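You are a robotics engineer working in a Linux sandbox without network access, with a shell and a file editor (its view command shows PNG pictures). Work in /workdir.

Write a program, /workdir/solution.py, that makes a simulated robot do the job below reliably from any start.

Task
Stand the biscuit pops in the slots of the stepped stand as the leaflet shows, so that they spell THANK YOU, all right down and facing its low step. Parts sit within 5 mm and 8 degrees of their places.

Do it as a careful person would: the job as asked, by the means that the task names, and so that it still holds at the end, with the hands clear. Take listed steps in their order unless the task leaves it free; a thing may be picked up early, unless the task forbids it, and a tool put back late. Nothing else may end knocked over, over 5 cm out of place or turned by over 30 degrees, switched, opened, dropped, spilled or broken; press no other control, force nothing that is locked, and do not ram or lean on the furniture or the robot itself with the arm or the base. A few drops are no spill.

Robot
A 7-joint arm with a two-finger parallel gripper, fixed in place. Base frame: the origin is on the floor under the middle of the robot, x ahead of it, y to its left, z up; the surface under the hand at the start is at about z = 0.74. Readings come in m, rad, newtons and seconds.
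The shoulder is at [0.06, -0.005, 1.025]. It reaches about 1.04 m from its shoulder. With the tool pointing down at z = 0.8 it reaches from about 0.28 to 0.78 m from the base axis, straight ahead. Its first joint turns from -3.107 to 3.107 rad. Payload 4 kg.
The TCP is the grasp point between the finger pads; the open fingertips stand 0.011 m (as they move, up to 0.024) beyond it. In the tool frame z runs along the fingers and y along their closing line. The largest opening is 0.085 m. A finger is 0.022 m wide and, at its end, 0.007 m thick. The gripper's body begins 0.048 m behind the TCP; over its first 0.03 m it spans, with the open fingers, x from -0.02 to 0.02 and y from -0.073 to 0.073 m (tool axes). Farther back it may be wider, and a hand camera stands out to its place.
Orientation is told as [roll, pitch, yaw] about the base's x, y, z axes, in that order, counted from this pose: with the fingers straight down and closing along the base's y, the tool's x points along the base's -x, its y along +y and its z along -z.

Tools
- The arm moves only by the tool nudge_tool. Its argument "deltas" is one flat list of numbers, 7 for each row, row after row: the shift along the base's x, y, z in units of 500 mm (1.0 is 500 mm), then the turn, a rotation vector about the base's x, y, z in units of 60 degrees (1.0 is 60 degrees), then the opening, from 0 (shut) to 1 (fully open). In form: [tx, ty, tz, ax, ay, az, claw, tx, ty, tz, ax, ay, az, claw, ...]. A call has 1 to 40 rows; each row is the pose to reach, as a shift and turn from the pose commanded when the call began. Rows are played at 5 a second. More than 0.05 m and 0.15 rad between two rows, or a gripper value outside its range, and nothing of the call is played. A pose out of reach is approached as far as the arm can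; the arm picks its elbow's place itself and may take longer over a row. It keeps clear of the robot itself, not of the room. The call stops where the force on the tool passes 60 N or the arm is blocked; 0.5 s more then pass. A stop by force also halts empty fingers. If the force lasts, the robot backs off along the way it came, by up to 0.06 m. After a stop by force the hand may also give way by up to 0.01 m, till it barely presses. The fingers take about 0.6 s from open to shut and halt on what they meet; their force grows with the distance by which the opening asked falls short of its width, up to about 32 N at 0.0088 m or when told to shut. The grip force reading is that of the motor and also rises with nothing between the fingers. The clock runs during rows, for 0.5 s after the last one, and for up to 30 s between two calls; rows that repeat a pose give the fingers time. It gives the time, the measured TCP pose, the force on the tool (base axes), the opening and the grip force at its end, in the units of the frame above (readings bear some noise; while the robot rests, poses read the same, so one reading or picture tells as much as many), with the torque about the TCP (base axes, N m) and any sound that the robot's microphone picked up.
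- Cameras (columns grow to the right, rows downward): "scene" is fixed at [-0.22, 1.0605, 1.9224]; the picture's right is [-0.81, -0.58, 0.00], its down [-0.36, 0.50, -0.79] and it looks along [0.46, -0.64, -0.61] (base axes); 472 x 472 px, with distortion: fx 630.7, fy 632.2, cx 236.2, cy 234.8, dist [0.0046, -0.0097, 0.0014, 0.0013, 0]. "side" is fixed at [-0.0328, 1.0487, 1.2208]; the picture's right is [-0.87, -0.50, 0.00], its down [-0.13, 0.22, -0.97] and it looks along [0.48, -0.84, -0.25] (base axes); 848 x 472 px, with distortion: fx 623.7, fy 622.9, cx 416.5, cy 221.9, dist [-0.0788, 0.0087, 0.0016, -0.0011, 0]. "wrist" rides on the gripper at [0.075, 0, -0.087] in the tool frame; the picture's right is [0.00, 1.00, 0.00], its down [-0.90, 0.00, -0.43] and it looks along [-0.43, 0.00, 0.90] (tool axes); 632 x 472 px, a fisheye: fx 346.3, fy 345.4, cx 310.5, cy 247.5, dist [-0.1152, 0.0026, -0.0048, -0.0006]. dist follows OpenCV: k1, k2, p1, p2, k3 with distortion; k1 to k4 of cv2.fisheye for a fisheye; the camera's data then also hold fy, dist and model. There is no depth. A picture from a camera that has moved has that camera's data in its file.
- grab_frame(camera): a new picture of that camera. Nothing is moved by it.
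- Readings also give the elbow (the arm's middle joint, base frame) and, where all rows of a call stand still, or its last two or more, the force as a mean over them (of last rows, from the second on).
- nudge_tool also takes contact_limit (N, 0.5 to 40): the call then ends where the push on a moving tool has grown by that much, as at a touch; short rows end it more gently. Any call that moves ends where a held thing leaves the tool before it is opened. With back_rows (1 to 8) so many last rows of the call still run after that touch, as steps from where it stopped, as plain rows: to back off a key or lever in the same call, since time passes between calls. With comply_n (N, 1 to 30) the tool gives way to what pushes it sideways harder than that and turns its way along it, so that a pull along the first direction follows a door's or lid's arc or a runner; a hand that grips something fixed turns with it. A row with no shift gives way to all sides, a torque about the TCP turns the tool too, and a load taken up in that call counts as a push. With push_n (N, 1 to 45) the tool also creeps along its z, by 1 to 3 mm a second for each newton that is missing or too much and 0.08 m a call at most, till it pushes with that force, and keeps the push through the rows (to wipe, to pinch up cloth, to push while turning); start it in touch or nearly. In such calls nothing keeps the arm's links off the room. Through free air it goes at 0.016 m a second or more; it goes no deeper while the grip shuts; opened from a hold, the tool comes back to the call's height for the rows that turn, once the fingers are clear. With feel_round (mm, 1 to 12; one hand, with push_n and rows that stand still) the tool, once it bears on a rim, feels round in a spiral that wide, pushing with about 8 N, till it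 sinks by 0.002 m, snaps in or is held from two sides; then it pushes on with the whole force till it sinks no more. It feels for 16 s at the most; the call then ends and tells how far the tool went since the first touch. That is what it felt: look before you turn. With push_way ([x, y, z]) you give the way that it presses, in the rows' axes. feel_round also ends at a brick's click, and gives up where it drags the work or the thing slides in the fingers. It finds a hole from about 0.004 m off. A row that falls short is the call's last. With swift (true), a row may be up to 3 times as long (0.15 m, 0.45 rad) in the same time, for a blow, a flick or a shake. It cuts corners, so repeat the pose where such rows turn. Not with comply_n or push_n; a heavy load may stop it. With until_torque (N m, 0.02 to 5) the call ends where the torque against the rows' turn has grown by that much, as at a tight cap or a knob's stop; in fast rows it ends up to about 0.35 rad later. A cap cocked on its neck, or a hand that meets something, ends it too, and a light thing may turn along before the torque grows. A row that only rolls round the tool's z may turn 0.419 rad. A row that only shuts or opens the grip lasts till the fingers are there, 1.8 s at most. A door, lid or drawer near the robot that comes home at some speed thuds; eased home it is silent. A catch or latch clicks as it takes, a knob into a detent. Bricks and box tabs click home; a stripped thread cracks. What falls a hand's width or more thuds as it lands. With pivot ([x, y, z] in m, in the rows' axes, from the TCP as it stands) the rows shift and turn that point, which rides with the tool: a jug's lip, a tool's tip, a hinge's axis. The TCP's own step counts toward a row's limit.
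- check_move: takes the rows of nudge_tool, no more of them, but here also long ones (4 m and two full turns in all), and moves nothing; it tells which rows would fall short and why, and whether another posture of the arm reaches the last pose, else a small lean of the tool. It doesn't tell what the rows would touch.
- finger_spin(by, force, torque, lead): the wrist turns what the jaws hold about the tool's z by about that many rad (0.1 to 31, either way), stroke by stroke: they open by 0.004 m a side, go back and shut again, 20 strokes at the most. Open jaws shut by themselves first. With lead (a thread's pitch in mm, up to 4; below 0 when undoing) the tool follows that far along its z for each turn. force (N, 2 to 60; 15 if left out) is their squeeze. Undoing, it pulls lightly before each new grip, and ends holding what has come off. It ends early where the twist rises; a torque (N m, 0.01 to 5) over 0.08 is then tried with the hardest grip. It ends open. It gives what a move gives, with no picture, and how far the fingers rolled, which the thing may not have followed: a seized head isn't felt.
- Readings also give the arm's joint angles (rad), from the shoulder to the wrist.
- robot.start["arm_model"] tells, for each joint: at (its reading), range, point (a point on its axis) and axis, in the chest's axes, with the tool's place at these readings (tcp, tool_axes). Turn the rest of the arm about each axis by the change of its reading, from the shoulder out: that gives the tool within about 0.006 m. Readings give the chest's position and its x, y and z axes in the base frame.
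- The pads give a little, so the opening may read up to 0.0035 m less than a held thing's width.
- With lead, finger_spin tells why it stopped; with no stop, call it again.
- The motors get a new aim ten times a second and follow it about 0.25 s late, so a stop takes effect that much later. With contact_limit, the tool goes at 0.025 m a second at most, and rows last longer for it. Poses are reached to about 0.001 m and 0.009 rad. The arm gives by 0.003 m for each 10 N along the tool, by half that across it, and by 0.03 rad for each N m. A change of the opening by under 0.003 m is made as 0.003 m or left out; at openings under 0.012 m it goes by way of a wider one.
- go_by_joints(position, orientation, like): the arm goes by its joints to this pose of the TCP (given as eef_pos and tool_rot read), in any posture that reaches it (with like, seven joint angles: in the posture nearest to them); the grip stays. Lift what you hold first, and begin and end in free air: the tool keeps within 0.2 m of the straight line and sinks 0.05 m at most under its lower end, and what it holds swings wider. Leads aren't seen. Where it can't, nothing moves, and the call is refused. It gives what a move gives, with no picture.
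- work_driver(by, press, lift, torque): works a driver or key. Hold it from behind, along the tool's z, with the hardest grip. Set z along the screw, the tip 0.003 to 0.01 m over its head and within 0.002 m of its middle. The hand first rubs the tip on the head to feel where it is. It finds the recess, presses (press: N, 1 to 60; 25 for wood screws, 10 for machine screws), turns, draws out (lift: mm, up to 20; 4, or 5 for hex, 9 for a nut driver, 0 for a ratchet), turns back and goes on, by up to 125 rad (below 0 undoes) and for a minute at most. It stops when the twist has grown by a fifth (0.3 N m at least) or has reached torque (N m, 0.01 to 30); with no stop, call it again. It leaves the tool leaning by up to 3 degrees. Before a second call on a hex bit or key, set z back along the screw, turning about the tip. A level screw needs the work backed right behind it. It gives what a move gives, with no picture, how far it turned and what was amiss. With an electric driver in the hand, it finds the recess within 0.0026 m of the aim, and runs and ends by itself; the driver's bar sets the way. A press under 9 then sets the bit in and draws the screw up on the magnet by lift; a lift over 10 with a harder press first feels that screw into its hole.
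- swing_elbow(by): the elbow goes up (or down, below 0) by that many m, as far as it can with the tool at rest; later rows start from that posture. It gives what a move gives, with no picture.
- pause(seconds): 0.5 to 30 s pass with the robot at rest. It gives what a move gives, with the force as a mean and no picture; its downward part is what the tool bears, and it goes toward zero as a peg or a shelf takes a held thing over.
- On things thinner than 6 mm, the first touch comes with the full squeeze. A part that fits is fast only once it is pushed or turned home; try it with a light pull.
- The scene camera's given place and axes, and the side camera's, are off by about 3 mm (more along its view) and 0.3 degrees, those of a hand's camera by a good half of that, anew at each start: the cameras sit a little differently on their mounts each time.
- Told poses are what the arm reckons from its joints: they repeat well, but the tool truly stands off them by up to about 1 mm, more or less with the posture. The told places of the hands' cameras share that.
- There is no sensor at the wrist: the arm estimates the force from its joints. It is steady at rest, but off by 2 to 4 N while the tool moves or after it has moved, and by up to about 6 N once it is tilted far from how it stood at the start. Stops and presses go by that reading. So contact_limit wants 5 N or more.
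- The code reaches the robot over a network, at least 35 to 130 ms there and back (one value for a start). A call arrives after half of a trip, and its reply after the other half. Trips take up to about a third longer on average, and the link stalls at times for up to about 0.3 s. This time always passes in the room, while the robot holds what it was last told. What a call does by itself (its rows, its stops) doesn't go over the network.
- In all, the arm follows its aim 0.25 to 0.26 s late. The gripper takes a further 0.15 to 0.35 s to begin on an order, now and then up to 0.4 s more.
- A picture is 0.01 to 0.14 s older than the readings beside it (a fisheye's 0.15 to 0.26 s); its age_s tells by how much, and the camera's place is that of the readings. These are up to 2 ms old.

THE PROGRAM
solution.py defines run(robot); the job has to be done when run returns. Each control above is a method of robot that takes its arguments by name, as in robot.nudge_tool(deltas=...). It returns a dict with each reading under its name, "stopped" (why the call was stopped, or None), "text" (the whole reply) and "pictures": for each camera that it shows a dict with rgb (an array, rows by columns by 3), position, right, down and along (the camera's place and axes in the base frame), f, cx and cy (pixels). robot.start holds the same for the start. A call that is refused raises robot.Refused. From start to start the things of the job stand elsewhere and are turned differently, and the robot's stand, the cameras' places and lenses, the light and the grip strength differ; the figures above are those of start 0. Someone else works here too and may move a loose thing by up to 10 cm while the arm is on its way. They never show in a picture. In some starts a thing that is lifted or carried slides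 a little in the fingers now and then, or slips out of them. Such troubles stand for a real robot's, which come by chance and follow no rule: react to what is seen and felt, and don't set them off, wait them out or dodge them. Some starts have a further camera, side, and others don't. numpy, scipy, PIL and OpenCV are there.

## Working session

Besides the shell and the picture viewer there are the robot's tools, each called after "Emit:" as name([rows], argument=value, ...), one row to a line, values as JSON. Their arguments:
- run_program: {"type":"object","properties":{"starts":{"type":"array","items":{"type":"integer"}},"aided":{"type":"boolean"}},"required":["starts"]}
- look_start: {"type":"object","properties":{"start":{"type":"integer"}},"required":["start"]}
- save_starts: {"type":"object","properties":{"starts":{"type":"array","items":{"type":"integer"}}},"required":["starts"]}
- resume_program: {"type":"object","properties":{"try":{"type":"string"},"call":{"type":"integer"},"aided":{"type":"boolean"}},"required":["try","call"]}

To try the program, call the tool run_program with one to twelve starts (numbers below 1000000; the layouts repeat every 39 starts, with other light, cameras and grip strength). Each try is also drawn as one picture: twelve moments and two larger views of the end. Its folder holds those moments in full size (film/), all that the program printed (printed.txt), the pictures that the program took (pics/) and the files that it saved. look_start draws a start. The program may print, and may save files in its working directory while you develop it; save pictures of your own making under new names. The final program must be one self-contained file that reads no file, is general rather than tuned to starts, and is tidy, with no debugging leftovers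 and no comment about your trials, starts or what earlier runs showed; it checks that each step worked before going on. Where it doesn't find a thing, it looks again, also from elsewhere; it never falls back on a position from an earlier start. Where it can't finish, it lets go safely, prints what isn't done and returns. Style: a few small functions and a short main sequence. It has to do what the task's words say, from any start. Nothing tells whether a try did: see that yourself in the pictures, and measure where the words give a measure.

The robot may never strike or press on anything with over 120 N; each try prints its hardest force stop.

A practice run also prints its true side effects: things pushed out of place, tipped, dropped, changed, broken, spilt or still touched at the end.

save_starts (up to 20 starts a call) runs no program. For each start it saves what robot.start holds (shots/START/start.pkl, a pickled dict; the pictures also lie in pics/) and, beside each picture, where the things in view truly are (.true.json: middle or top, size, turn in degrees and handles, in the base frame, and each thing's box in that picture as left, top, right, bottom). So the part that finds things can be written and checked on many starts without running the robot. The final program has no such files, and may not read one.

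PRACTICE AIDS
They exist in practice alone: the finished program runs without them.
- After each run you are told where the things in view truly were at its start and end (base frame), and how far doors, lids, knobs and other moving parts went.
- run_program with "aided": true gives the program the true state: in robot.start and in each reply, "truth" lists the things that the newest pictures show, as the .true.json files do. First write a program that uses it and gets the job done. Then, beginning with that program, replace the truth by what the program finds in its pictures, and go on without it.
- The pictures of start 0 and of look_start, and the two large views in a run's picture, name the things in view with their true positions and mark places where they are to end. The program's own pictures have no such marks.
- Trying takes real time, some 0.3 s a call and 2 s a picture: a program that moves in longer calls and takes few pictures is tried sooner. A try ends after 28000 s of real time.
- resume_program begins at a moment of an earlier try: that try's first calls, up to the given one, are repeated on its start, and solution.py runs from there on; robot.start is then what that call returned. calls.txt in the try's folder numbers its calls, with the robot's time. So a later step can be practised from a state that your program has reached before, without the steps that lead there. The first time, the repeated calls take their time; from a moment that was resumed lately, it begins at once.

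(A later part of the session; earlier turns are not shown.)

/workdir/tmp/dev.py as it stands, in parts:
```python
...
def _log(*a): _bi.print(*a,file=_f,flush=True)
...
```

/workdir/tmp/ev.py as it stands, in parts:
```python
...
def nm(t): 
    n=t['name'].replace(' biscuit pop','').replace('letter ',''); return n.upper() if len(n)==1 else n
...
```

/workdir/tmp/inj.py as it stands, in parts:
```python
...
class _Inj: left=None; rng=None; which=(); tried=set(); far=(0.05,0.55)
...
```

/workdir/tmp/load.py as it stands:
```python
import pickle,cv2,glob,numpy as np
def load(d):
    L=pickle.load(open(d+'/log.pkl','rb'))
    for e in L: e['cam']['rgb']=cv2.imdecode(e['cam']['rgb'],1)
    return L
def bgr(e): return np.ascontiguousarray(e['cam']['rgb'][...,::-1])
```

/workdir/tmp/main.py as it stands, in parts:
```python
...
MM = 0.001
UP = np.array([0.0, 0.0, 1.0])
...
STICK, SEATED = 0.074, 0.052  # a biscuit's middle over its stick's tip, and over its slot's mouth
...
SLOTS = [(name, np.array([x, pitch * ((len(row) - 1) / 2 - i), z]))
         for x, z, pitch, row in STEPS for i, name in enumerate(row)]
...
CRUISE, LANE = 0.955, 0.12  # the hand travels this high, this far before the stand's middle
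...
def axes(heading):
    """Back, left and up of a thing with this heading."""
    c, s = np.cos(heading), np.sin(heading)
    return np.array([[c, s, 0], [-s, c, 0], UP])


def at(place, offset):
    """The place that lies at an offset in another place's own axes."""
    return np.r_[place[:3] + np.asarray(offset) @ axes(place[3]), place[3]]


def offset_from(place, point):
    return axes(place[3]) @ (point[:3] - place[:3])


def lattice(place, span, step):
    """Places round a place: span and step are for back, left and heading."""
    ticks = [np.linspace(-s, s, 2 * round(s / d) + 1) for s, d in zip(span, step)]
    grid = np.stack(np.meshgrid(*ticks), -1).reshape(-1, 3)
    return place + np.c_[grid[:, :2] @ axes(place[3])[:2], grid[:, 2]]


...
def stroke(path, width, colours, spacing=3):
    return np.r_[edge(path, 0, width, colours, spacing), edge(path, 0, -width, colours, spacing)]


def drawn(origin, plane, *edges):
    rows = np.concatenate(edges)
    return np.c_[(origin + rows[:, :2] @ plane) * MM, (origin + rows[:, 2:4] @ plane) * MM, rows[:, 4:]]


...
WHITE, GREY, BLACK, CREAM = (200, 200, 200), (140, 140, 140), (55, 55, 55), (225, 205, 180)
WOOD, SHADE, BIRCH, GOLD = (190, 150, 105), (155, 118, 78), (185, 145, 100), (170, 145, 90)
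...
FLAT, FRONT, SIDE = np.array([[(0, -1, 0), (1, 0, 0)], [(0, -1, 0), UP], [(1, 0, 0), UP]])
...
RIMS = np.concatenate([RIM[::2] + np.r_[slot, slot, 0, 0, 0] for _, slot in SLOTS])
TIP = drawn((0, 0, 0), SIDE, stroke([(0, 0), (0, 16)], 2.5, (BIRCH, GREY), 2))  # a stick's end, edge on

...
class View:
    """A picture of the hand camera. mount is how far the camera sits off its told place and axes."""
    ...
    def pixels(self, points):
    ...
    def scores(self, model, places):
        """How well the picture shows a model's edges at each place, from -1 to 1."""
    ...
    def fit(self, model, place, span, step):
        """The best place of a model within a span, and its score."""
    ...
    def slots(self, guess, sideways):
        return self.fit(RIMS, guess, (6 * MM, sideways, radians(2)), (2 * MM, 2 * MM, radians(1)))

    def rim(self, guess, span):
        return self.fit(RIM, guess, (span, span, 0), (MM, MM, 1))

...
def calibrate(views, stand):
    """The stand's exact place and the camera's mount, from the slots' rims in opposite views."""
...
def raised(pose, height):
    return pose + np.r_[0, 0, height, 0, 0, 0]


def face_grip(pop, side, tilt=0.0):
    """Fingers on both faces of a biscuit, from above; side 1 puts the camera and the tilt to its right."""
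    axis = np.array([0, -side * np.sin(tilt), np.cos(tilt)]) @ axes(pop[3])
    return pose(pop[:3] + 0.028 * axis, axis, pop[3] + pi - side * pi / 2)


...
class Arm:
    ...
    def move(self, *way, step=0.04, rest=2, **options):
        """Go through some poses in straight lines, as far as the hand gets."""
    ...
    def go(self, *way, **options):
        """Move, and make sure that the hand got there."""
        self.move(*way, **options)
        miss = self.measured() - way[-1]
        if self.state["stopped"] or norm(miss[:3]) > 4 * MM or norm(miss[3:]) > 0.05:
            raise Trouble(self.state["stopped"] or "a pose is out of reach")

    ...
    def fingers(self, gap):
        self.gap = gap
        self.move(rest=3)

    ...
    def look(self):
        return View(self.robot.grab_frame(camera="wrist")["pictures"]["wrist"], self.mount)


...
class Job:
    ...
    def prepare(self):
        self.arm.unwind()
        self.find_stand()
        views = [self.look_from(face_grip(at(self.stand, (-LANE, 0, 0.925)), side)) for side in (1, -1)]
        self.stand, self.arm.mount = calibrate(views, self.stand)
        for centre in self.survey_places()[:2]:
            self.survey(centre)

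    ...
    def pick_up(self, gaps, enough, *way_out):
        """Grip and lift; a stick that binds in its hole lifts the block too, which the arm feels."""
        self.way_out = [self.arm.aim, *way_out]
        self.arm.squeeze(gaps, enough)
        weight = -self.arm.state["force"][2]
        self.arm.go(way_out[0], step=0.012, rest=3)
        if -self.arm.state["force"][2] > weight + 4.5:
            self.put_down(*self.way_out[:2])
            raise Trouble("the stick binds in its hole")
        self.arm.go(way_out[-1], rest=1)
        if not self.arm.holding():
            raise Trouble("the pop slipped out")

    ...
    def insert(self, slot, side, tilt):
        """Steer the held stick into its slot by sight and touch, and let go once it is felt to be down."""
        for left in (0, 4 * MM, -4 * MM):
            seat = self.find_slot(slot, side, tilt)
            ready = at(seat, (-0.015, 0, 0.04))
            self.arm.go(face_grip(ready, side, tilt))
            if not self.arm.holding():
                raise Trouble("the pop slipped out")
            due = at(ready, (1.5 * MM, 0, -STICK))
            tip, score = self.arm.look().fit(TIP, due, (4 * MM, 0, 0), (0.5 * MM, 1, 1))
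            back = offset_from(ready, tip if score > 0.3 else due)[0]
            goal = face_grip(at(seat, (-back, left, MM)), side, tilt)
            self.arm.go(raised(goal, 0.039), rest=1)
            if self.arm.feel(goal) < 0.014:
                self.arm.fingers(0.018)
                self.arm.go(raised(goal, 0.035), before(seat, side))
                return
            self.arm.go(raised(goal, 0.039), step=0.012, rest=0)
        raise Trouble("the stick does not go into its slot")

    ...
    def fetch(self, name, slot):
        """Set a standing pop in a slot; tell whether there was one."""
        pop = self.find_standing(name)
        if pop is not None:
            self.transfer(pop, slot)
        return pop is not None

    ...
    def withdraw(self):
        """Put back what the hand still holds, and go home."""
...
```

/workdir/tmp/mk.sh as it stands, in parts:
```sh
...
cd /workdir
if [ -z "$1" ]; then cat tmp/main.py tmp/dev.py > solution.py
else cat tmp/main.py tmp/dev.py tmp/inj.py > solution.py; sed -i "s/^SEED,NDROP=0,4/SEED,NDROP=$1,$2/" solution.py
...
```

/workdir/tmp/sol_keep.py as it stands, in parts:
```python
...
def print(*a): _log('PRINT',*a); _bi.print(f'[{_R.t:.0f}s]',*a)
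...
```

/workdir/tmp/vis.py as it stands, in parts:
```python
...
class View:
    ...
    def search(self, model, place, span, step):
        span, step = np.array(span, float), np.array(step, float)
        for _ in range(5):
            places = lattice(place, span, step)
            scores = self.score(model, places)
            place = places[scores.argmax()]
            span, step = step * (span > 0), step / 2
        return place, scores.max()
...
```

View /workdir/tmp/v.png

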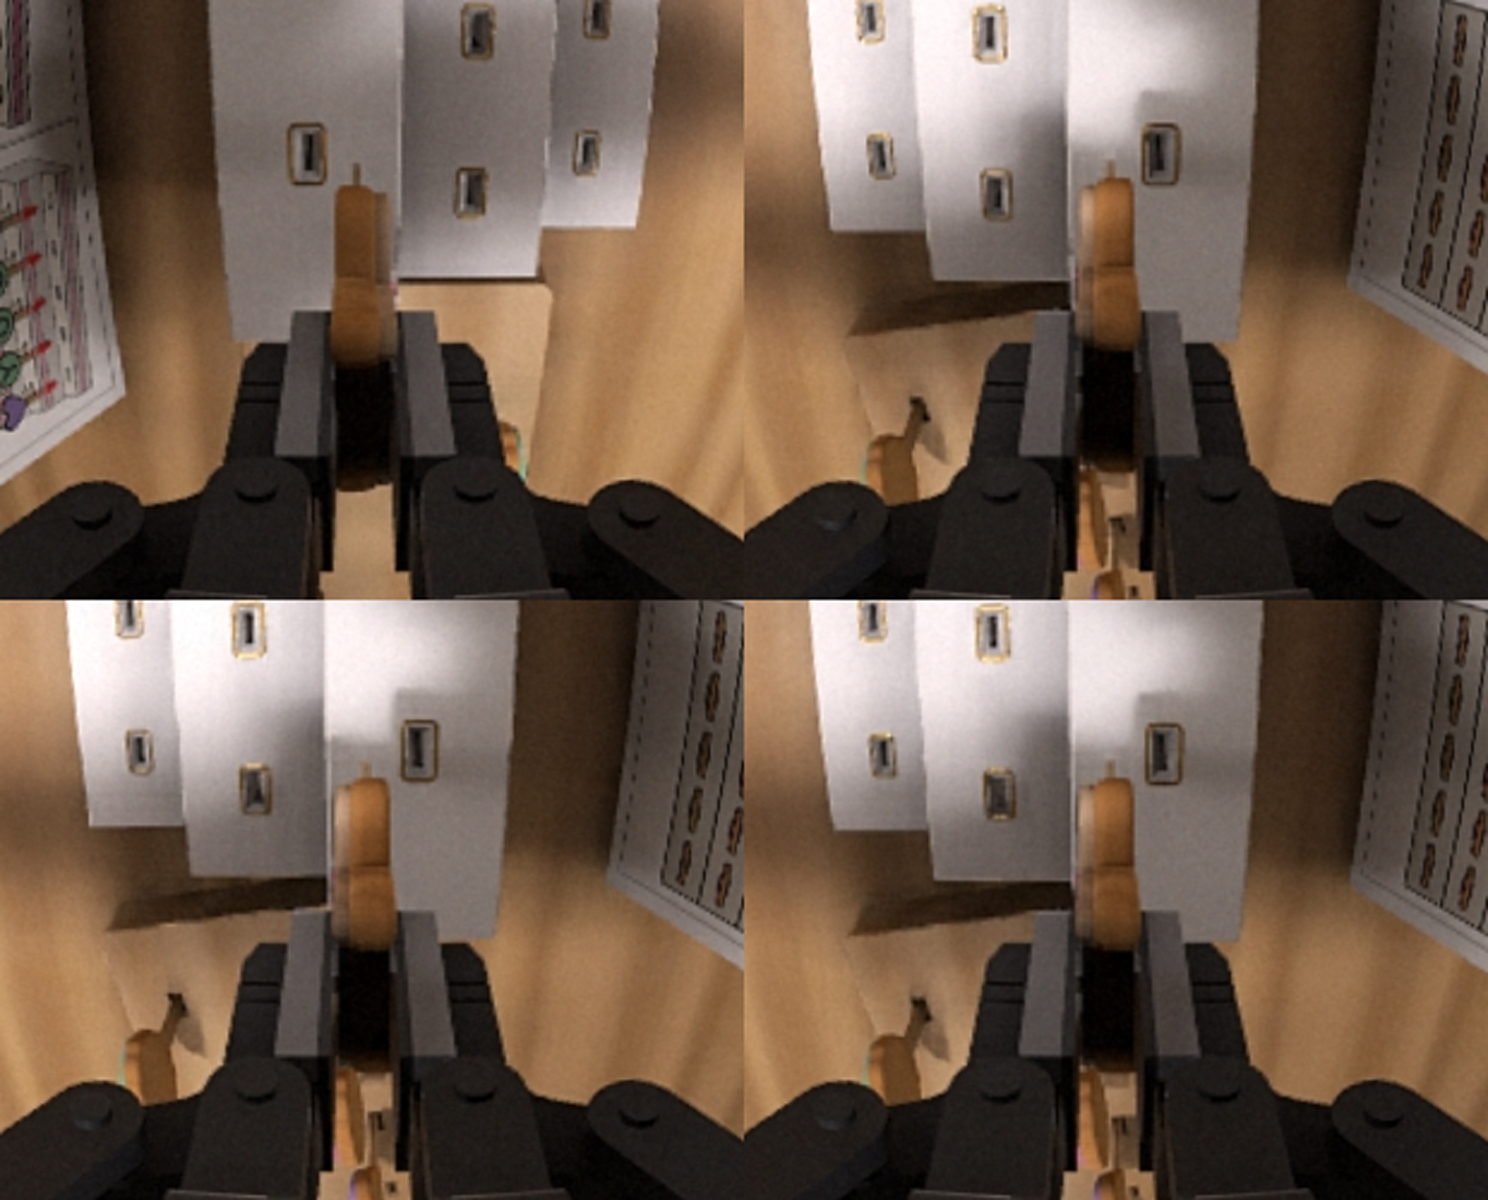

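```bash
cd /workdir && cat runs/038_start1001/pics/115_wrist.json; echo; python3 - <<'E'
import sys,json; sys.path.insert(0,'tmp')
from main import *
np.set_printoptions(precision=2,suppress=True,linewidth=200)
def pic(n,run='038_start1001'):
    d=json.load(open(f'runs/{run}/pics/{n:03d}_wrist.json'))
    d={k:(np.array(v) if isinstance(v,list) else v) for k,v in d.items()}
    d['rgb']=cv2.imread(f'runs/{run}/pics/{n:03d}_wrist.png')[...,::-1]; return d
m=np.zeros(6)
stand,sc=View(pic(4),m).stand(np.array([0.62,0,0,0]))
stand,m=calibrate([View(pic(7),m),View(pic(11),m)],stand); print(stand*[1e3,1e3,1e3,57.3],m*1e3)
for k,n0,n in ((0,64,66),(1,89,91),(2,113,115),(2,121,123),(2,129,131),(2,168,170)):
    slot=SLOTS[k][1]
    v=View(pic(n0),m); s,score=v.slots(stand,6*MM); shift=(v.rim(at(s,slot),2*MM)[0]-at(stand,slot))[:3]; stand=stand+np.r_[shift,0]
    seat=at(stand,slot+SEATED*UP); ready=at(seat,(-0.015,0,0.04)); due=at(ready,(1.5*MM,0,-STICK))
    v=View(pic(n),m); tip,sc=v.fit(TIP,due,(4*MM,0,0),(0.5*MM,1,1))
    r,rs=v.rim(at(stand,slot),2*MM)
    print(n,'shift',shift*1e3,round(float(score),2),'tip',offset_from(ready,tip)*1e3,round(float(sc),2),'rim now',offset_from(at(stand,slot),r)*1e3,round(float(rs),2),'cam',offset_from(ready,v.picture['position'])*1e3, v.pixels(tip[:3]))
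    print('   ',v.scores(TIP,lattice(due,(5*MM,0,0),(0.5*MM,1,1))))
E
```

```text
{"position": [0.627, 0.0419, 1.0579], "right": [1.0, -0.0106, 0.0005], "down": [-0.0099, -0.9041, 0.4272], "along": [-0.004, -0.4272, -0.9042], "f": 346.3, "cx": 310.5, "cy": 247.5, "fy": 345.4, "dist": [-0.1152, 0.0026, -0.0048, -0.0006], "model": "fisheye", "age_s": 0.223}
[592.08  47.3    0.    -0.41] [ 0.19 -0.05 -0.51  3.58 -0.4  -0.12]
66 shift [-0.31 -0.12  0.  ] 0.39 tip [  2.09  -0.   -74.  ] 0.45 rim now [-0.    0.25  0.  ] 0.65 cam [  0.   -75.43 115.4 ] (np.float64(307.16221871296773), np.float64(223.68803671380496))
    [-0.12 -0.12 -0.1  -0.06 -0.02  0.    0.04  0.12  0.26  0.38  0.44  0.45  0.42  0.34  0.25  0.19  0.14  0.08 -0.02 -0.13 -0.23]
91 shift [ 0.19 -0.19  0.  ] 0.43 tip [  2.44  -0.   -74.  ] 0.69 rim now [ 0.31 -0.19  0.  ] 0.65 cam [  1.12  74.77 115.5 ] (np.float64(313.9577604933898), np.float64(222.50747490964423))
    [-0.   -0.   -0.03 -0.09 -0.18 -0.28 -0.33 -0.32 -0.21  0.06  0.42  0.63  0.69  0.63  0.36 -0.02 -0.25 -0.34 -0.34 -0.26 -0.16]
115 shift [-0.16  0.18  0.  ] 0.39 tip [  4.75   0.   -74.  ] 0.44 rim now [-0.13 -0.31  0.  ] 0.6 cam [  0.24  74.98 115.9 ] (np.float64(317.9569263393633), np.float64(223.820650417048))
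    [-0.16 -0.14 -0.08  0.02  0.12  0.19  0.22  0.24  0.26  0.26  0.23  0.18  0.13  0.13  0.26  0.38  0.43  0.44  0.37  0.16 -0.06]
123 shift [ 0.25 -0.25  0.  ] 0.39 tip [  4.13  -0.   -74.  ] 0.35 rim now [-0.06 -0.06  0.  ] 0.63 cam [  0.69  75.44 115.8 ] (np.float64(317.804999386962), np.float64(222.48745302485585))
    [-0.14 -0.09 -0.01  0.08  0.13  0.18  0.25  0.31  0.33  0.3   0.25  0.19  0.18  0.25  0.32  0.35  0.33  0.23  0.05 -0.11 -0.27]
131 shift [-0.44  0.32  0.  ] 0.39 tip [  4.28  -0.   -74.  ] 0.39 rim now [ 0.44 -0.13  0.  ] 0.63 cam [  0.03  74.82 115.5 ] (np.float64(317.7498479861382), np.float64(223.8929040279459))
    [-0.15 -0.09  0.    0.1   0.18  0.23  0.26  0.27  0.26  0.24  0.21  0.18  0.18  0.26  0.35  0.39  0.38  0.32  0.17 -0.01 -0.17]
170 shift [ 0.19 -0.06  0.  ] 0.4 tip [  1.72   0.   -74.  ] 0.63 rim now [0.5  0.25 0.  ] 0.65 cam [  0.14  75.48 115.5 ] (np.float64(312.9117727068243), np.float64(222.80001217819054))
    [-0.1  -0.13 -0.17 -0.21 -0.24 -0.22 -0.16 -0.05  0.19  0.48  0.61  0.61  0.52  0.32  0.06 -0.07 -0.11 -0.1  -0.08 -0.08 -0.11]
```

```bash
cd /workdir && cat > tmp/tipev.py <<'E'
from ev import *
import json
def build():
    C=[]
    for r in sorted(glob.glob('/workdir/runs/03*')+glob.glob('/workdir/runs/02[5-9]*')):
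        if not os.path.exists(r+'/log.pkl'): continue
        L=pickle.load(open(r+'/log.pkl','rb'))
        for i,e in enumerate(L):
            if not e['tag'].startswith('insert'): continue
            st=e['state']; R=Rotation.from_euler('xyz',st['tool_rot']); ax=R.apply(UP)
            ready=np.r_[np.array(st['eef_pos'])-0.028*ax,e['stand'][3]]
            T=[t for t in e['truth'] or [] if 'biscuit' in t['name']]
            t=min(T,key=lambda t:norm(np.array(t['centre'])-ready[:3]+[0,0,.026])) if T else None
            c=dict(e['cam']); c['rgb']=cv2.imdecode(c['rgb'],1)
            C.append((r[14:],i,c,e['mount'],ready,t,np.degrees(np.arccos(ax[2]))))
    return C
C=build(); print(len(C))
def model(h,w=2.5,sp=2): return drawn((0,0,0),SIDE,stroke([(0,0),(0,h)],w,(BIRCH,GREY),sp))
V={'old':(model(16),0),'near16':(model(16),4.5),'near10':(model(10,sp=1.5),4.5),'near8':(model(8,sp=1),4.5),'near10in':(model(10,sp=1.5),3.5),'near10w2':(model(10,2,1.5),4)}
res={k:[] for k in V}
for r,i,c,m,ready,t,tilt in C:
    v=View(c,m); side=-np.sign(offset_from(ready,c['position'])[1])
    for k,(M,lat) in V.items():
        tip,sc=v.fit(M,at(ready,(1.5*MM,-side*lat*MM,-STICK)),(4*MM,0,0),(0.5*MM,1,1))
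        res[k].append((offset_from(ready,tip)[0]*1e3,sc))
names=np.array([nm(c[5]) if c[5] else '' for c in C])
for k in V:
    a=np.array(res[k]); res[k]=a
    print(k,'back pct',np.percentile(a[:,0],[0,1,10,50,90,99,100]),'score pct',np.percentile(a[:,1],[0,1,10,50]),'| teddy',np.percentile(a[names=='teddy',1],[0,10,50]),'heart',np.percentile(a[names=='heart',1],[0,10,50]))
med=np.median([res[k][:,0] for k in V],0)
for j in range(len(C)):
    if max(abs(res[k][j,0]-med[j]) for k in V)>0.8 or min(res[k][j,1] for k in V)<0.33:
        print(C[j][0],C[j][1],names[j],round(C[j][6]),' '.join(f'{res[k][j,0]:.1f}/{res[k][j,1]:.2f}' for k in V))
def pic(n,run='038_start1001'):
    d=json.load(open(f'/workdir/runs/{run}/pics/{n:03d}_wrist.json'))
    d={k:(np.array(v) if isinstance(v,list) else v) for k,v in d.items()}
    d['rgb']=cv2.imread(f'/workdir/runs/{run}/pics/{n:03d}_wrist.png')[...,::-1]; return d
m=np.array([0.19,-0.05,-0.51,3.58,-0.4,-0.12])*MM; stand=np.array([.592,.0472,0,-.0072])
for k,n,side in ((0,66,1),(2,115,-1),(2,123,-1),(2,131,-1),(2,170,-1)):
    ready=at(at(stand,SLOTS[k][1]+SEATED*UP),(-0.015,0,0.04)); v=View(pic(n),m); o=[]
    for M,lat in V.values():
        tip,sc=v.fit(M,at(ready,(1.5*MM,-side*lat*MM,-STICK)),(4*MM,0,0),(0.5*MM,1,1)); o.append(f'{offset_from(ready,tip)[0]*1e3:.1f}/{sc:.2f}')
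    print(n,*o)
E
python3 tmp/tipev.py
```

```text
335
old back pct [0.25 0.43 1.19 2.13 3.02 3.84 4.62] score pct [0.33 0.36 0.5  0.69] | teddy [0.35 0.41 0.52] heart [0.56 0.6  0.73]
near16 back pct [0.22 0.62 1.14 2.03 2.96 3.81 4.72] score pct [0.02 0.2  0.41 0.54] | teddy [0.25 0.42 0.53] heart [0.39 0.44 0.55]
near10 back pct [-0.91  0.43  1.16  2.06  3.    3.91  4.84] score pct [0.02 0.09 0.28 0.45] | teddy [0.19 0.31 0.43] heart [0.18 0.33 0.44]
near8 back pct [-1.63  0.47  1.16  2.06  3.02  3.91  4.87] score pct [0.01 0.05 0.21 0.4 ] | teddy [0.15 0.24 0.38] heart [0.08 0.26 0.4 ]
near10in back pct [-1.25  0.43  1.16  2.06  3.03  3.91  4.81] score pct [0.03 0.18 0.42 0.58] | teddy [0.24 0.43 0.57] heart [0.37 0.46 0.59]
near10w2 back pct [-1.22  0.57  1.16  2.06  3.    3.95  4.78] score pct [0.02 0.13 0.33 0.48] | teddy [0.22 0.36 0.47] heart [0.25 0.39 0.49]
026_start105 7 teddy 0 2.0/0.57 1.9/0.52 1.9/0.40 1.9/0.33 1.9/0.56 1.9/0.44
026_start105 68 teddy 0 2.4/0.52 1.8/0.37 1.8/0.28 1.8/0.23 1.8/0.40 1.8/0.33
026_start105 171 heart 0 1.7/0.75 1.5/0.48 1.5/0.35 1.5/0.29 1.5/0.51 1.5/0.41
026_start105 179 O 0 1.8/0.69 1.8/0.48 1.8/0.38 1.8/0.32 1.8/0.52 1.8/0.42
026_start106 7 teddy 0 1.5/0.69 1.1/0.45 1.1/0.33 1.1/0.26 1.1/0.48 1.1/0.37
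026_start106 65 H 0 2.6/0.61 2.6/0.45 2.6/0.36 2.6/0.32 2.6/0.47 2.6/0.40
026_start106 69 A 0 1.9/0.62 1.9/0.43 1.9/0.32 1.9/0.27 1.9/0.45 1.9/0.36
026_start106 73 N 0 2.0/0.67 2.0/0.37 2.0/0.22 2.0/0.15 2.0/0.36 2.0/0.26
026_start106 87 heart 0 1.4/0.68 1.5/0.47 1.3/0.35 1.3/0.28 1.5/0.50 1.2/0.41
026_start106 102 O 0 4.1/0.68 4.0/0.49 4.2/0.39 4.2/0.32 4.2/0.54 4.1/0.43
026_start107 7 teddy 0 1.3/0.53 1.9/0.43 1.9/0.34 1.9/0.29 1.9/0.45 1.9/0.37
026_start107 15 teddy 0 2.4/0.52 1.4/0.52 1.4/0.42 1.4/0.36 1.4/0.55 1.4/0.46
026_start107 30 T 0 3.0/0.71 3.0/0.43 3.0/0.29 3.0/0.22 3.0/0.46 3.0/0.33
026_start107 41 H 0 1.4/0.70 1.4/0.45 1.0/0.33 0.9/0.27 1.4/0.47 1.2/0.38
026_start107 148 Y 0 2.5/0.39 2.5/0.02 -0.9/0.02 0.6/0.01 -1.2/0.03 -1.2/0.02
026_start107 156 U 0 1.4/0.69 1.4/0.45 1.4/0.32 1.4/0.25 1.4/0.48 1.4/0.36
029_start105 34 T 0 2.1/0.63 2.0/0.41 2.1/0.31 2.1/0.27 2.1/0.43 2.1/0.34
029_start105 38 H 0 2.3/0.63 1.9/0.39 2.1/0.29 2.1/0.24 2.0/0.41 2.2/0.33
029_start105 50 K 6 2.7/0.34 2.6/0.18 2.2/0.11 2.2/0.08 2.3/0.16 2.2/0.13
029_start105 62 O 0 2.8/0.67 2.9/0.46 2.9/0.36 3.0/0.30 3.0/0.50 2.9/0.40
029_start105 70 heart 0 2.6/0.68 2.5/0.43 2.6/0.31 2.6/0.24 2.6/0.46 2.6/0.36
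029_start106 7 teddy 0 1.7/0.66 1.3/0.44 1.3/0.31 1.3/0.24 1.3/0.46 1.3/0.36
029_start106 11 flower 0 1.6/0.61 1.6/0.39 1.6/0.28 1.6/0.22 1.6/0.41 1.6/0.31
029_start106 26 T 0 2.9/0.68 2.8/0.47 2.7/0.35 2.7/0.29 2.8/0.48 2.8/0.37
029_start106 50 A 0 2.5/0.67 2.5/0.47 2.5/0.37 2.5/0.31 2.5/0.50 2.5/0.42
029_start106 74 Y 0 2.8/0.57 2.8/0.32 2.9/0.19 2.9/0.14 2.8/0.30 2.8/0.22
029_start106 80 O 0 2.5/0.78 2.3/0.41 2.3/0.22 2.4/0.13 2.4/0.39 2.4/0.28
029_start106 88 heart 0 1.7/0.79 1.7/0.49 1.7/0.32 1.7/0.23 1.7/0.51 1.7/0.38
029_start108 15 teddy 16 1.8/0.57 1.7/0.43 1.8/0.35 1.8/0.30 1.8/0.43 1.8/0.38
029_start108 19 T 0 2.2/0.73 2.0/0.42 2.0/0.24 1.9/0.15 2.1/0.42 2.2/0.31
029_start108 23 H 0 3.0/0.69 2.9/0.49 3.0/0.37 3.1/0.30 3.1/0.53 3.0/0.42
029_start108 56 N 0 2.4/0.63 2.2/0.38 2.0/0.27 2.0/0.21 2.0/0.41 2.2/0.33
029_start108 68 K 0 3.3/0.56 3.5/0.39 3.6/0.29 3.6/0.24 3.6/0.42 3.6/0.32
029_start108 80 O 8 2.2/0.67 2.1/0.49 2.1/0.38 2.1/0.31 2.1/0.51 2.1/0.42
029_start109 16 teddy 0 1.5/0.48 1.4/0.47 1.5/0.37 1.3/0.31 1.5/0.51 1.5/0.40
029_start109 20 flower 8 1.7/0.49 1.7/0.35 1.7/0.26 1.7/0.20 1.7/0.36 1.7/0.31
029_start109 45 A 0 3.1/0.70 3.1/0.48 3.1/0.38 2.9/0.32 3.1/0.52 3.0/0.40
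029_start109 49 N 0 2.7/0.66 2.4/0.48 2.4/0.37 2.5/0.31 2.5/0.52 2.5/0.41
029_start109 53 K 0 2.1/0.79 2.1/0.47 2.1/0.30 2.1/0.21 2.1/0.49 2.1/0.37
029_start109 65 O 0 2.1/0.74 2.0/0.40 2.0/0.24 2.0/0.16 2.0/0.40 2.1/0.29
029_start109 69 U 0 2.1/0.73 2.3/0.47 2.5/0.36 2.5/0.31 2.4/0.50 2.3/0.41
030_start12 19 T 0 2.7/0.72 2.6/0.43 2.7/0.28 2.7/0.20 2.7/0.45 2.7/0.33
030_start12 47 O 0 2.8/0.74 2.8/0.51 2.8/0.38 2.8/0.31 2.8/0.54 2.8/0.42
030_start12 51 U 0 2.5/0.69 2.5/0.45 2.7/0.31 2.7/0.22 2.6/0.48 2.5/0.37
030_start12 55 heart 0 1.4/0.59 1.4/0.44 1.4/0.35 1.4/0.30 1.5/0.49 1.4/0.41
030_start14 15 flower 0 1.9/0.70 2.2/0.46 2.2/0.33 2.3/0.27 2.3/0.48 2.2/0.37
030_start14 28 H 0 2.3/0.72 2.3/0.48 2.3/0.35 2.3/0.28 2.3/0.52 2.3/0.41
030_start14 32 A 0 1.7/0.63 1.7/0.33 1.7/0.18 1.7/0.11 1.7/0.32 1.7/0.22
030_start14 41 N 0 2.8/0.50 2.8/0.17 2.3/0.05 2.2/0.03 2.8/0.12 2.6/0.07
030_start15 15 teddy 12 1.3/0.54 1.2/0.41 1.3/0.36 1.3/0.31 1.3/0.44 1.3/0.40
030_start15 35 K 22 2.2/0.56 1.9/0.37 1.9/0.25 1.9/0.17 1.9/0.33 1.9/0.29
030_start15 51 U 0 3.1/0.76 2.9/0.49 2.9/0.36 3.0/0.28 3.0/0.52 2.9/0.42
030_start15 55 heart 0 2.1/0.68 2.0/0.49 1.9/0.38 1.9/0.31 2.1/0.53 2.0/0.44
030_start16 15 teddy 0 0.9/0.61 0.9/0.53 0.9/0.39 0.9/0.31 0.9/0.57 0.9/0.47
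030_start16 19 T 0 2.9/0.76 3.0/0.48 3.1/0.33 3.3/0.25 3.1/0.50 3.0/0.38
030_start16 54 heart 8 1.8/0.57 1.8/0.40 1.8/0.30 1.8/0.25 1.8/0.41 1.8/0.36
030_start18 36 T 0 1.7/0.64 1.6/0.42 1.7/0.31 1.7/0.26 1.7/0.45 1.7/0.35
030_start18 68 U 0 2.3/0.74 2.3/0.46 2.3/0.30 2.3/0.21 2.3/0.48 2.3/0.35
030_start19 7 teddy 2 0.7/0.72 0.7/0.43 0.7/0.25 0.7/0.15 0.7/0.42 0.7/0.31
030_start19 15 teddy 0 0.3/0.59 0.2/0.46 0.2/0.28 0.2/0.18 0.2/0.48 0.2/0.37
030_start19 19 T 0 1.6/0.77 1.6/0.43 1.6/0.24 1.7/0.16 1.7/0.43 1.6/0.31
031_start16 15 teddy 0 1.1/0.62 1.1/0.50 1.0/0.34 0.9/0.25 1.1/0.52 1.1/0.42
031_start16 47 heart 8 2.1/0.60 2.0/0.44 2.1/0.36 2.1/0.32 2.1/0.46 2.1/0.41
031_start18 19 T 0 1.8/0.70 1.7/0.46 1.7/0.32 1.7/0.25 1.7/0.48 1.7/0.36
031_start18 35 K 0 2.3/0.73 2.3/0.35 2.3/0.16 2.4/0.10 2.3/0.30 2.3/0.21
031_start18 49 O 0 2.8/0.73 2.7/0.48 2.8/0.36 2.7/0.28 2.8/0.52 2.8/0.40
033_start20 23 teddy 4 0.3/0.51 0.3/0.30 0.3/0.19 0.3/0.15 0.3/0.29 0.3/0.24
033_start20 59 K 12 1.9/0.48 2.1/0.29 2.4/0.19 2.5/0.13 2.2/0.27 2.4/0.22
033_start21 15 teddy 2 1.2/0.53 1.1/0.41 1.2/0.34 1.2/0.31 1.2/0.43 1.2/0.38
033_start21 83 heart 0 0.9/0.64 0.9/0.44 1.1/0.36 1.1/0.32 1.1/0.48 1.2/0.40
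035_start20 28 T 0 2.7/0.70 2.6/0.47 2.6/0.35 2.5/0.28 2.7/0.51 2.6/0.40
035_start20 53 K 14 3.5/0.61 3.4/0.40 3.5/0.27 3.5/0.17 3.5/0.39 3.5/0.32
035_start20 78 U 0 3.0/0.81 2.9/0.53 3.0/0.37 3.0/0.27 3.0/0.57 3.0/0.44
035_start20 94 heart 0 0.4/0.81 0.4/0.39 0.4/0.18 0.4/0.08 0.4/0.37 0.7/0.25
035_start21 7 teddy 0 4.6/0.36 1.9/0.64 1.6/0.59 1.6/0.55 1.8/0.69 1.8/0.61
035_start21 15 teddy 2 1.4/0.53 1.3/0.38 1.3/0.30 1.4/0.27 1.4/0.39 1.4/0.34
035_start21 23 H 0 2.4/0.78 2.6/0.53 2.7/0.39 2.7/0.31 2.7/0.56 2.6/0.45
035_start21 40 N 0 3.0/0.66 2.9/0.27 3.0/0.08 4.1/0.03 3.0/0.21 3.0/0.13
035_start21 85 U 1 2.0/0.72 1.9/0.49 2.0/0.36 2.0/0.28 2.0/0.54 2.0/0.42
035_start21 89 heart 1 0.7/0.59 0.7/0.43 0.7/0.34 0.7/0.29 0.7/0.46 0.7/0.39
035_start22 15 teddy 12 1.5/0.35 1.5/0.25 1.5/0.19 1.6/0.16 1.5/0.24 1.5/0.22
035_start22 19 T 0 1.7/0.68 1.6/0.41 1.7/0.30 1.7/0.25 1.7/0.43 1.6/0.34
035_start22 31 N 0 1.8/0.60 1.8/0.42 1.8/0.34 1.8/0.28 1.8/0.46 1.8/0.37
036_start23 25 T 0 2.3/0.77 2.0/0.44 2.0/0.27 1.8/0.18 2.1/0.46 2.0/0.32
036_start23 49 K 2 2.7/0.50 2.6/0.33 2.6/0.22 2.6/0.16 2.6/0.34 2.6/0.27
036_start23 60 Y 0 3.5/0.71 3.3/0.47 3.3/0.36 3.4/0.30 3.4/0.50 3.4/0.40
036_start23 72 U 0 2.7/0.75 2.4/0.51 2.4/0.38 2.4/0.31 2.5/0.54 2.5/0.43
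036_start23 76 heart 0 2.0/0.74 1.8/0.47 1.7/0.33 1.6/0.26 1.9/0.51 1.9/0.39
036_start24 21 teddy 0 1.5/0.60 1.2/0.49 1.2/0.34 1.2/0.26 1.2/0.52 1.2/0.40
036_start24 35 A 0 3.0/0.62 2.8/0.42 2.8/0.33 2.8/0.28 2.8/0.44 2.8/0.34
037_start24 68 teddy 0 2.3/0.46 1.2/0.63 1.2/0.56 1.2/0.52 1.2/0.67 1.2/0.59
037_start24 78 H 0 2.2/0.74 2.0/0.51 2.0/0.38 2.0/0.31 2.0/0.54 1.9/0.42
037_start24 86 N 0 2.4/0.60 2.2/0.39 2.2/0.27 2.2/0.20 2.2/0.41 2.2/0.30
037_start24 90 K 6 1.9/0.33 1.9/0.23 1.9/0.17 1.9/0.14 1.9/0.24 1.9/0.21
037_start24 98 Y 0 2.0/0.63 1.9/0.09 3.6/0.02 -1.6/0.01 3.2/0.03 3.1/0.03
037_start27 7 teddy 0 1.2/0.58 1.2/0.47 1.2/0.32 1.2/0.23 1.2/0.49 1.3/0.38
037_start27 45 A 0 2.1/0.72 2.0/0.46 2.0/0.33 2.1/0.26 2.1/0.50 2.1/0.40
037_start27 49 N 0 1.8/0.71 1.8/0.38 1.2/0.22 1.2/0.16 1.8/0.37 1.6/0.27
037_start28 19 T 0 2.2/0.71 2.0/0.43 1.9/0.30 1.9/0.24 2.0/0.42 2.0/0.31
037_start28 23 H 0 2.9/0.67 2.9/0.45 2.7/0.33 2.7/0.27 2.7/0.48 2.7/0.37
037_start28 27 A 0 3.0/0.65 2.7/0.39 2.9/0.28 2.9/0.23 2.8/0.40 2.8/0.30
037_start28 57 Y 0 2.1/0.67 2.1/0.48 2.1/0.37 2.1/0.30 2.1/0.51 2.1/0.41
039_start1001 15 teddy 0 0.3/0.56 0.6/0.42 0.8/0.32 0.8/0.27 0.5/0.44 0.6/0.37
039_start1001 19 T 0 1.9/0.61 1.6/0.36 1.6/0.24 1.6/0.18 1.6/0.37 1.7/0.29
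039_start1001 45 K 6 1.8/0.52 1.7/0.41 1.8/0.35 1.7/0.30 1.8/0.45 1.7/0.39
039_start1001 65 heart 0 1.3/0.67 1.2/0.43 1.3/0.31 1.3/0.24 1.3/0.46 1.3/0.37
039_start1002 7 teddy 0 2.8/0.41 1.1/0.61 0.5/0.57 0.5/0.55 1.0/0.62 0.8/0.57
039_start1002 15 teddy 0 2.0/0.67 1.9/0.45 1.9/0.35 2.0/0.29 2.0/0.48 1.9/0.39
039_start1002 19 T 0 1.9/0.62 1.7/0.37 1.8/0.24 1.9/0.17 1.9/0.37 2.0/0.26
039_start1002 23 H 0 2.5/0.74 2.4/0.52 2.4/0.39 2.4/0.32 2.5/0.56 2.5/0.44
039_start1002 35 K 4 2.3/0.45 2.2/0.31 2.3/0.22 2.3/0.18 2.2/0.31 2.2/0.26
039_start1002 51 U 0 1.5/0.75 1.4/0.50 1.5/0.35 1.5/0.26 1.5/0.52 1.5/0.39
66 1.8/0.45 1.3/0.55 1.3/0.49 1.3/0.45 1.3/0.59 1.3/0.53
115 4.6/0.44 1.0/0.60 1.0/0.63 1.0/0.61 1.0/0.68 1.0/0.62
123 0.7/0.35 0.7/0.54 0.7/0.47 0.7/0.42 0.7/0.59 0.7/0.50
131 3.9/0.39 0.5/0.58 0.5/0.60 0.5/0.58 0.5/0.65 0.5/0.59
170 1.5/0.63 1.5/0.31 1.6/0.11 1.8/0.04 1.5/0.27 1.5/0.17/workdir/tmp/tipev.py:15: RuntimeWarning: invalid value encountered in arccos
  C.append((r[14:],i,c,e['mount'],ready,t,np.degrees(np.arccos(ax[2]))))
```

```bash
cd /workdir && python3 - <<'E' 2>/dev/null
src=open('tmp/tipev.py').read()
head=src[:src.index("V={")]
import sys; sys.path.insert(0,'tmp')
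exec(head)
exec(src[src.index("def pic("):src.index("for k,n,side")])
V={'s16':model(16),'s12':model(12),'s10':model(10,sp=1.5)}
items=[(r,i,View(c,mm),ready,nm(t) if t else '') for r,i,c,mm,ready,t,tilt in C]
for k,n in ((0,66),(2,115),(2,123),(2,131),(2,170)):
    items.append(('1001',n,View(pic(n),m),at(at(stand,SLOTS[k][1]+SEATED*UP),(-0.015,0,0.04)),'teddy'))
R={k:[] for k in ['ref',*V]}
for r,i,v,ready,name in items:
    side=-np.sign(offset_from(ready,v.picture['position'])[1])
    tip,sc=max((v.fit(M,at(ready,(1.5*MM,-side*lat*MM,-STICK)),(4*MM,0,0),(0.5*MM,1,1)) for M,lat in((model(16),0),(model(10,sp=1.5),3.5))),key=lambda f:f[1])
    R['ref'].append((offset_from(ready,tip)[0]*1e3,sc,0))
    for k,M in V.items():
        tip,sc=v.fit(M,at(ready,(1.5*MM,0,-STICK)),(4*MM,4*MM,0),(0.5*MM,2*MM,1)); o=offset_from(ready,tip)*1e3
        R[k].append((o[0],sc,-side*o[1]))
for k in R:
    a=R[k]=np.array(R[k]); print(k,np.percentile(a[:,0],[0,1,10,50,90,99,100]),np.percentile(a[:,1],[0,1,10,50]),np.percentile(a[:,0]-R['ref'][:,0],[0,1,50,99,100]))
for j,it in enumerate(items):
    if max(abs(R[k][j,0]-R['ref'][j,0]) for k in V)>0.6 or it[0]=='1001': print(it[0],it[1],it[4],*[f'{R[k][j,0]:.1f}/{R[k][j,1]:.2f}/{R[k][j,2]:.0f}' for k in R])
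E
```

```text
335
ref [0.25 0.44 1.19 2.08 2.97 3.82 4.5 ] [0.33 0.38 0.57 0.69] [0. 0. 0. 0. 0.]
s16 [0.28 0.63 1.22 2.14 3.03 3.81 4.59] [0.38 0.46 0.61 0.72] [-0.53 -0.27  0.03  0.53  0.59]
s12 [0.28 0.61 1.22 2.19 3.09 3.84 4.69] [0.38 0.42 0.62 0.73] [-0.5  -0.21  0.03  0.55  0.59]
s10 [0.28 0.63 1.22 2.17 3.12 3.86 4.72] [0.38 0.42 0.63 0.73] [-0.5  -0.16  0.06  0.55  0.59]
1001 66 teddy 1.3/0.59/0 1.3/0.63/3 1.3/0.66/2 1.3/0.66/1
1001 115 teddy 1.0/0.68/0 1.0/0.60/5 1.0/0.66/4 1.0/0.68/4
1001 123 teddy 0.7/0.59/0 0.7/0.57/3 0.8/0.63/3 0.8/0.65/2
1001 131 teddy 0.5/0.65/0 0.5/0.58/4 0.5/0.63/4 0.5/0.65/3
1001 170 teddy 1.5/0.63/0 1.5/0.65/1 1.6/0.68/-1 1.6/0.69/-1
```

```bash
cd /workdir && python3 - <<'E'
s=open('tmp/main.py').read()
def rep(a,b):
    global s
    assert s.count(a)==1,(s.count(a),a)
    s=s.replace(a,b)
rep("stroke([(0, 0), (0, 16)], 2.5","stroke([(0, 0), (0, 12)], 2.5")
rep("fit(TIP, due, (4 * MM, 0, 0), (0.5 * MM, 1, 1))","fit(TIP, due, (4 * MM, 4 * MM, 0), (0.5 * MM, 2 * MM, 1))")
open('tmp/main.py','w').write(s)
import re,glob,numpy as np
rows=[]
for f in sorted(glob.glob('/workdir/runs/*/out.txt')):
    P=[]
    for l in open(f):
        m=re.match(r'\s+#(\d+) t[\d.]+ (\w+) (\d+) p (\[.*?\]) F (\[.*?\]) T (\[.*?\]) o ([\d.]+) ([\d.]+)',l)
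        if m: P.append((int(m[1]),int(m[3]),eval(m[4]),eval(m[5]),float(m[7]),float(m[8]),eval(m[6])))
    for a,b,c in zip(P,P[1:],P[2:]):
        if a[5]>2 and a[4]<0.013 and b[2][2]-a[2][2]>0.02 and b[5]>1:
            rows.append((a[3][2]-b[3][2],b[3][2],c[3][2],f[14:28],b[0],b[1],b[2],b[6]))
rows.sort(reverse=True)
print(len(rows)); 
for r in rows[:12]: print(np.round(r[0],1),*r[1:])
E
```

```text
1456
5.0 -0.7 0.6 029_start105/o 209 20 [0.5205, 0.1664, 0.936] [0.11, -0.3, 0.22]
4.8 -2.9 -2.8 030_start14/ou 23 6 [0.5677, -0.2802, 0.8832] [0.1, 0.24, -0.08]
4.7 -2.3 -2.3 039_start1001/ 162 6 [0.6519, 0.4109, 0.8829] [0.05, 0.06, -0.25]
4.6 -3.6 -3.3 030_start14/ou 167 6 [0.5651, -0.336, 0.8838] [0.06, -0.17, -0.1]
4.3 -1.3 -1.4 013_start4/out 20 6 [0.5762, -0.1806, 0.8835] [0.01, 0.07, -0.2]
4.3 -2.5 0.3 030_start14/ou 193 6 [0.5641, -0.3358, 0.8829] [-0.08, 0.03, 0.04]
4.2 -2.0 0.3 039_start1001/ 245 6 [0.6507, 0.2983, 0.8827] [0.09, -0.37, -0.23]
4.1 -0.9 -1.1 026_start105/o 98 20 [0.5118, 0.0584, 0.9457] [-0.16, -0.39, 0.41]
4.1 -0.3 0.6 023_start105/o 207 20 [0.5216, 0.1657, 0.9361] [-0.12, -0.37, 0.13]
4.1 -1.9 -0.3 030_start16/ou 244 6 [0.611, -0.2767, 0.8832] [0.03, -0.54, 0.07]
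4.1 -2.2 -1.4 039_start1001/ 262 6 [0.5739, 0.2703, 0.8827] [-0.11, -0.1, -0.2]
4.0 -2.5 -1.7 029_start108/o 64 6 [0.6993, 0.3963, 0.8822] [-0.05, 0.19, 0.16]
```

```bash
cd /workdir && python3 - <<'E'
import re,glob
for f in sorted(glob.glob('/workdir/runs/*/out.txt')+glob.glob('/workdir/runs/*/printed.txt')):
    out=[]
    for l in open(f):
        m=re.search(r"F \[([-\d. ]+),([-\d. ]+),([-\d. ]+)\]",l)
        if m and float(m[3])<-4.2: out.append(l.strip()[:130])
    if out: print(f[14:],len(out)); [print('    ',o) for o in out[:4]]
E
grep -n -i "bind" tmp/main_v1.py tmp/*.py | cut -c1-160 | head -8; for d in runs/0[0-2]*; do grep -l -i "binds" $d/solution.py 2>/dev/null; done | head -2
```

```text
010_start4/out.txt 15
     #198 t386.1 go 3 p [0.6337, 0.4181, 0.8821] F [0.5, -0.9, -7.3] o 0.0085 24.5 j [0.57, 1.16, -0.07, 0.43, -0.04, 1.52, -1.87]
     #199 t387.3 go 3 p [0.6058, 0.41, 0.9584] F [0.7, -0.5, -4.8] o 0.0085 25.7 j [0.58, 1.01, -0.07, 0.52, -0.04, 1.58, -1.89]
     #200 t391.4 go 18 p [0.4742, 0.0275, 0.9556] F [1.2, -0.5, -7.2] o 0.0085 25.1 j [0.01, 0.34, 0.03, 1.76, -0.12, 1.04, -1.59]
     #202 t393.7 go 6 p [0.6271, 0.0134, 0.9699] F [0.0, 0.0, -5.3] o 0.0085 24.4 j [0.0, 0.66, 0.06, 1.16, -0.14, 1.32, -1.58]
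023_start106/out.txt 2
     #495 t1224.1 move 20 p [0.4439, -0.1486, 0.955] F [-1.5, 0.6, -4.4] T [0.04, -0.72, -0.05] o 0.0081 27.4 j [-0.1, 0.11, 0.58, 2.33
     #705 t1725.0 move 6 p [0.381, 0.0305, 0.7923] F [-4.1, -4.0, -4.3] T [0.64, -0.59, -0.5] o 0.0089 27.8 j [-1.02, 1.04, -0.59, 2.03
026_start106/out.txt 1
     #432 t1119.0 move 7 p [0.4962, 0.0149, 0.8285] F [-1.3, -1.0, -4.3] T [0.24, -0.75, 0.01] o 0.0092 4.1 j [-0.5, 0.66, -0.76, 2.44,
029_start106/out.txt 3
     #111 t267.3 move 7 p [0.5931, -0.1203, 0.9077] F [-0.8, 0.1, -4.8] T [0.11, -0.6, 0.11] o 0.0097 2.6 j [2.4, -0.48, 2.66, 2.04, -0
     #112 t271.0 move 15 p [0.5928, -0.1204, 0.8804] F [-0.8, -0.7, -4.4] T [0.13, -0.47, 0.1] o 0.0097 2.3 j [2.42, -0.53, 2.7, 2.07, 
     #318 t787.8 move 20 p [0.4427, 0.0679, 0.9544] F [-1.7, -1.3, -4.3] T [0.22, -0.59, 0.11] o 0.0097 3.4 j [-0.51, 0.07, -0.85, 2.38
033_start20/out.txt 3
     #339 t728.0 go 12 p [0.3602, -0.4984, 1.0216] F [-16.9, 39.3, -11.3] T [-2.84, -1.38, -0.18] o 0.0216 0.1 j [-1.29, 0.78, -0.7, 0.
     #340 t729.2 fingers 3 p [0.3601, -0.4984, 1.0216] F [-16.8, 39.0, -11.0] T [-2.81, -1.37, -0.18] o 0.0216 0.1 j [-1.29, 0.78, -0.7
     #341 t730.3 withdraw 3 p [0.3728, -0.4988, 1.0517] F [-8.7, 44.6, -23.0] T [-2.78, -0.76, -0.23] o 0.0216 0.0 j [-1.24, 0.79, -0.6
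tmp/main.py:608:        """Grip and lift; a stick that binds in its hole lifts the block too, which the arm feels."""
tmp/main.py:615:            raise Trouble("the stick binds in its hole")
tmp/main_v2.py:513:        """Grip and lift; a stick that binds in its hole lifts the block too, which the arm feels."""
tmp/main_v2.py:520:            raise Trouble("the stick binds in its hole")
tmp/main_v3.py:524:        """Grip and lift; a stick that binds in its hole lifts the block too, which the arm feels."""
tmp/main_v3.py:531:            raise Trouble("the stick binds in its hole")
tmp/main_v4.py:603:        """Grip and lift; a stick that binds in its hole lifts the block too, which the arm feels."""
tmp/main_v4.py:610:            raise Trouble("the stick binds in its hole")
runs/011_start101/solution.py
runs/011_start102/solution.py
```

```bash
cd /workdir && grep -n -A12 "#193 t" runs/010_start4/out.txt | cut -c1-130
```

```text
268:  #193 t378.9 go 9 p [0.5251, 0.3956, 0.8828] F [0.8, -0.1, -0.2] o 0.0175 0.0 j [0.69, 0.85, -0.04, 1.08, 0.03, 1.21, -2.06] 
269-  #194 PIC 45 look_from find_standing
270-POPS (0.012, 0.012) teddy:0.59(teddy,[-1.  -0.7],5,tilt1)
271-GRIP 1 6.0
272-  #195 t381.0 go 6 p [0.6336, 0.4174, 0.8827] F [0.3, -1.0, 0.1] o 0.0216 0.0 j [0.57, 1.16, -0.07, 0.41, -0.03, 1.54, -1.87] 
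273-  #196 t383.2 feel 8 p [0.633, 0.4175, 0.8481] F [0.0, -2.0, 0.4] o 0.0216 0.1 j [0.57, 1.17, -0.07, 0.5, -0.03, 1.44, -1.86] 
274-FEEL transfer 0.0
275-  #197 t385.0 fingers 3 p [0.6329, 0.4176, 0.8481] F [-0.4, -2.8, 0.3] o 0.0085 24.9 j [0.57, 1.17, -0.07, 0.51, -0.03, 1.44, 
276-  #198 t386.1 go 3 p [0.6337, 0.4181, 0.8821] F [0.5, -0.9, -7.3] o 0.0085 24.5 j [0.57, 1.16, -0.07, 0.43, -0.04, 1.52, -1.87
277-  #199 t387.3 go 3 p [0.6058, 0.41, 0.9584] F [0.7, -0.5, -4.8] o 0.0085 25.7 j [0.58, 1.01, -0.07, 0.52, -0.04, 1.58, -1.89] 
278-  #200 t391.4 go 18 p [0.4742, 0.0275, 0.9556] F [1.2, -0.5, -7.2] o 0.0085 25.1 j [0.01, 0.34, 0.03, 1.76, -0.12, 1.04, -1.59
279-  #201 PIC 46 look_from find_slot
280-STAND 0.44 [ 0.6016  0.0966  0.     -0.1148] ([0.602, 0.099, 0.795], -6.0)
```

```bash
cd /workdir && python3 - <<'E'
s=open('tmp/main.py').read()
def rep(a,b):
    global s
    assert s.count(a)==1,(s.count(a),a)
    s=s.replace(a,b)
rep("        weight = -self.arm.state[\"force\"][2]\n","        load = max(0, -self.arm.state[\"force\"][2])\n")
rep("> weight + 4.5:","> load + 4:")
open('tmp/main.py','w').write(s)
E
cp tmp/main.py tmp/main_v7.py
cat > tmp/lane.py <<'E'

# ---- where do pops come to rest when dropped in the lane ----
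def _wide(j,p,L):
    inside=offset_from(j.stand,p)[0]+L
    return np.r_[p[:2]-inside*axes(j.stand[3])[0,:2],max(p[2],CRUISE),p[3:]]
def _ins(j,slot,side,tilt):
    a=_wide(j,j.arm.aim,_Inj.L); b=_wide(j,face_grip(j.seat(slot),side,tilt),_Inj.L)
    j.arm.go(a); _Inj.left=_Inj.rng.uniform(0.02,0.9)*norm((a-b)[:3]); j.arm.move(b); _Inj.left=None; j.arm.fingers(0.022)
    j.arm.move(raised(j.arm.aim,0.08)); j.arm.look()
Job.insert=_ins
def _dev(robot):
    _Inj.rng=np.random.default_rng(int(abs(sum(robot.start['joint angles']))*1e4))
    j=Job(robot); j.prepare(); old=[]
    for k,(name,slot) in enumerate(SLOTS):
        _Inj.L=(0.12,0.17)[k%2]
        try: j.fetch(name,slot)
        except Trouble as t: _log('TROUBLE',t); j.withdraw(); continue
        T=[t for t in _R.truth if t['name'].replace('letter ','').startswith(name.lower()+' ') and t['tilt']>8 and all(n!=name or norm(np.subtract(t['centre'],c))>0.01 for n,c in old)]
        for t in T[:1]:
            old.append((name,t['centre'])); _log('REST',_Inj.L,name,(offset_from(j.stand,np.array(t['centre']))*1e3).round(),t['tilt'],t['foot_top_z'])
        if not T: _log('REST',_Inj.L,name,'unseen')
    j.withdraw()
E
cat tmp/main.py tmp/dev.py tmp/inj.py tmp/lane.py > solution.py; echo "raise_at_end=1" >/dev/null
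```

```text
(no output)
```

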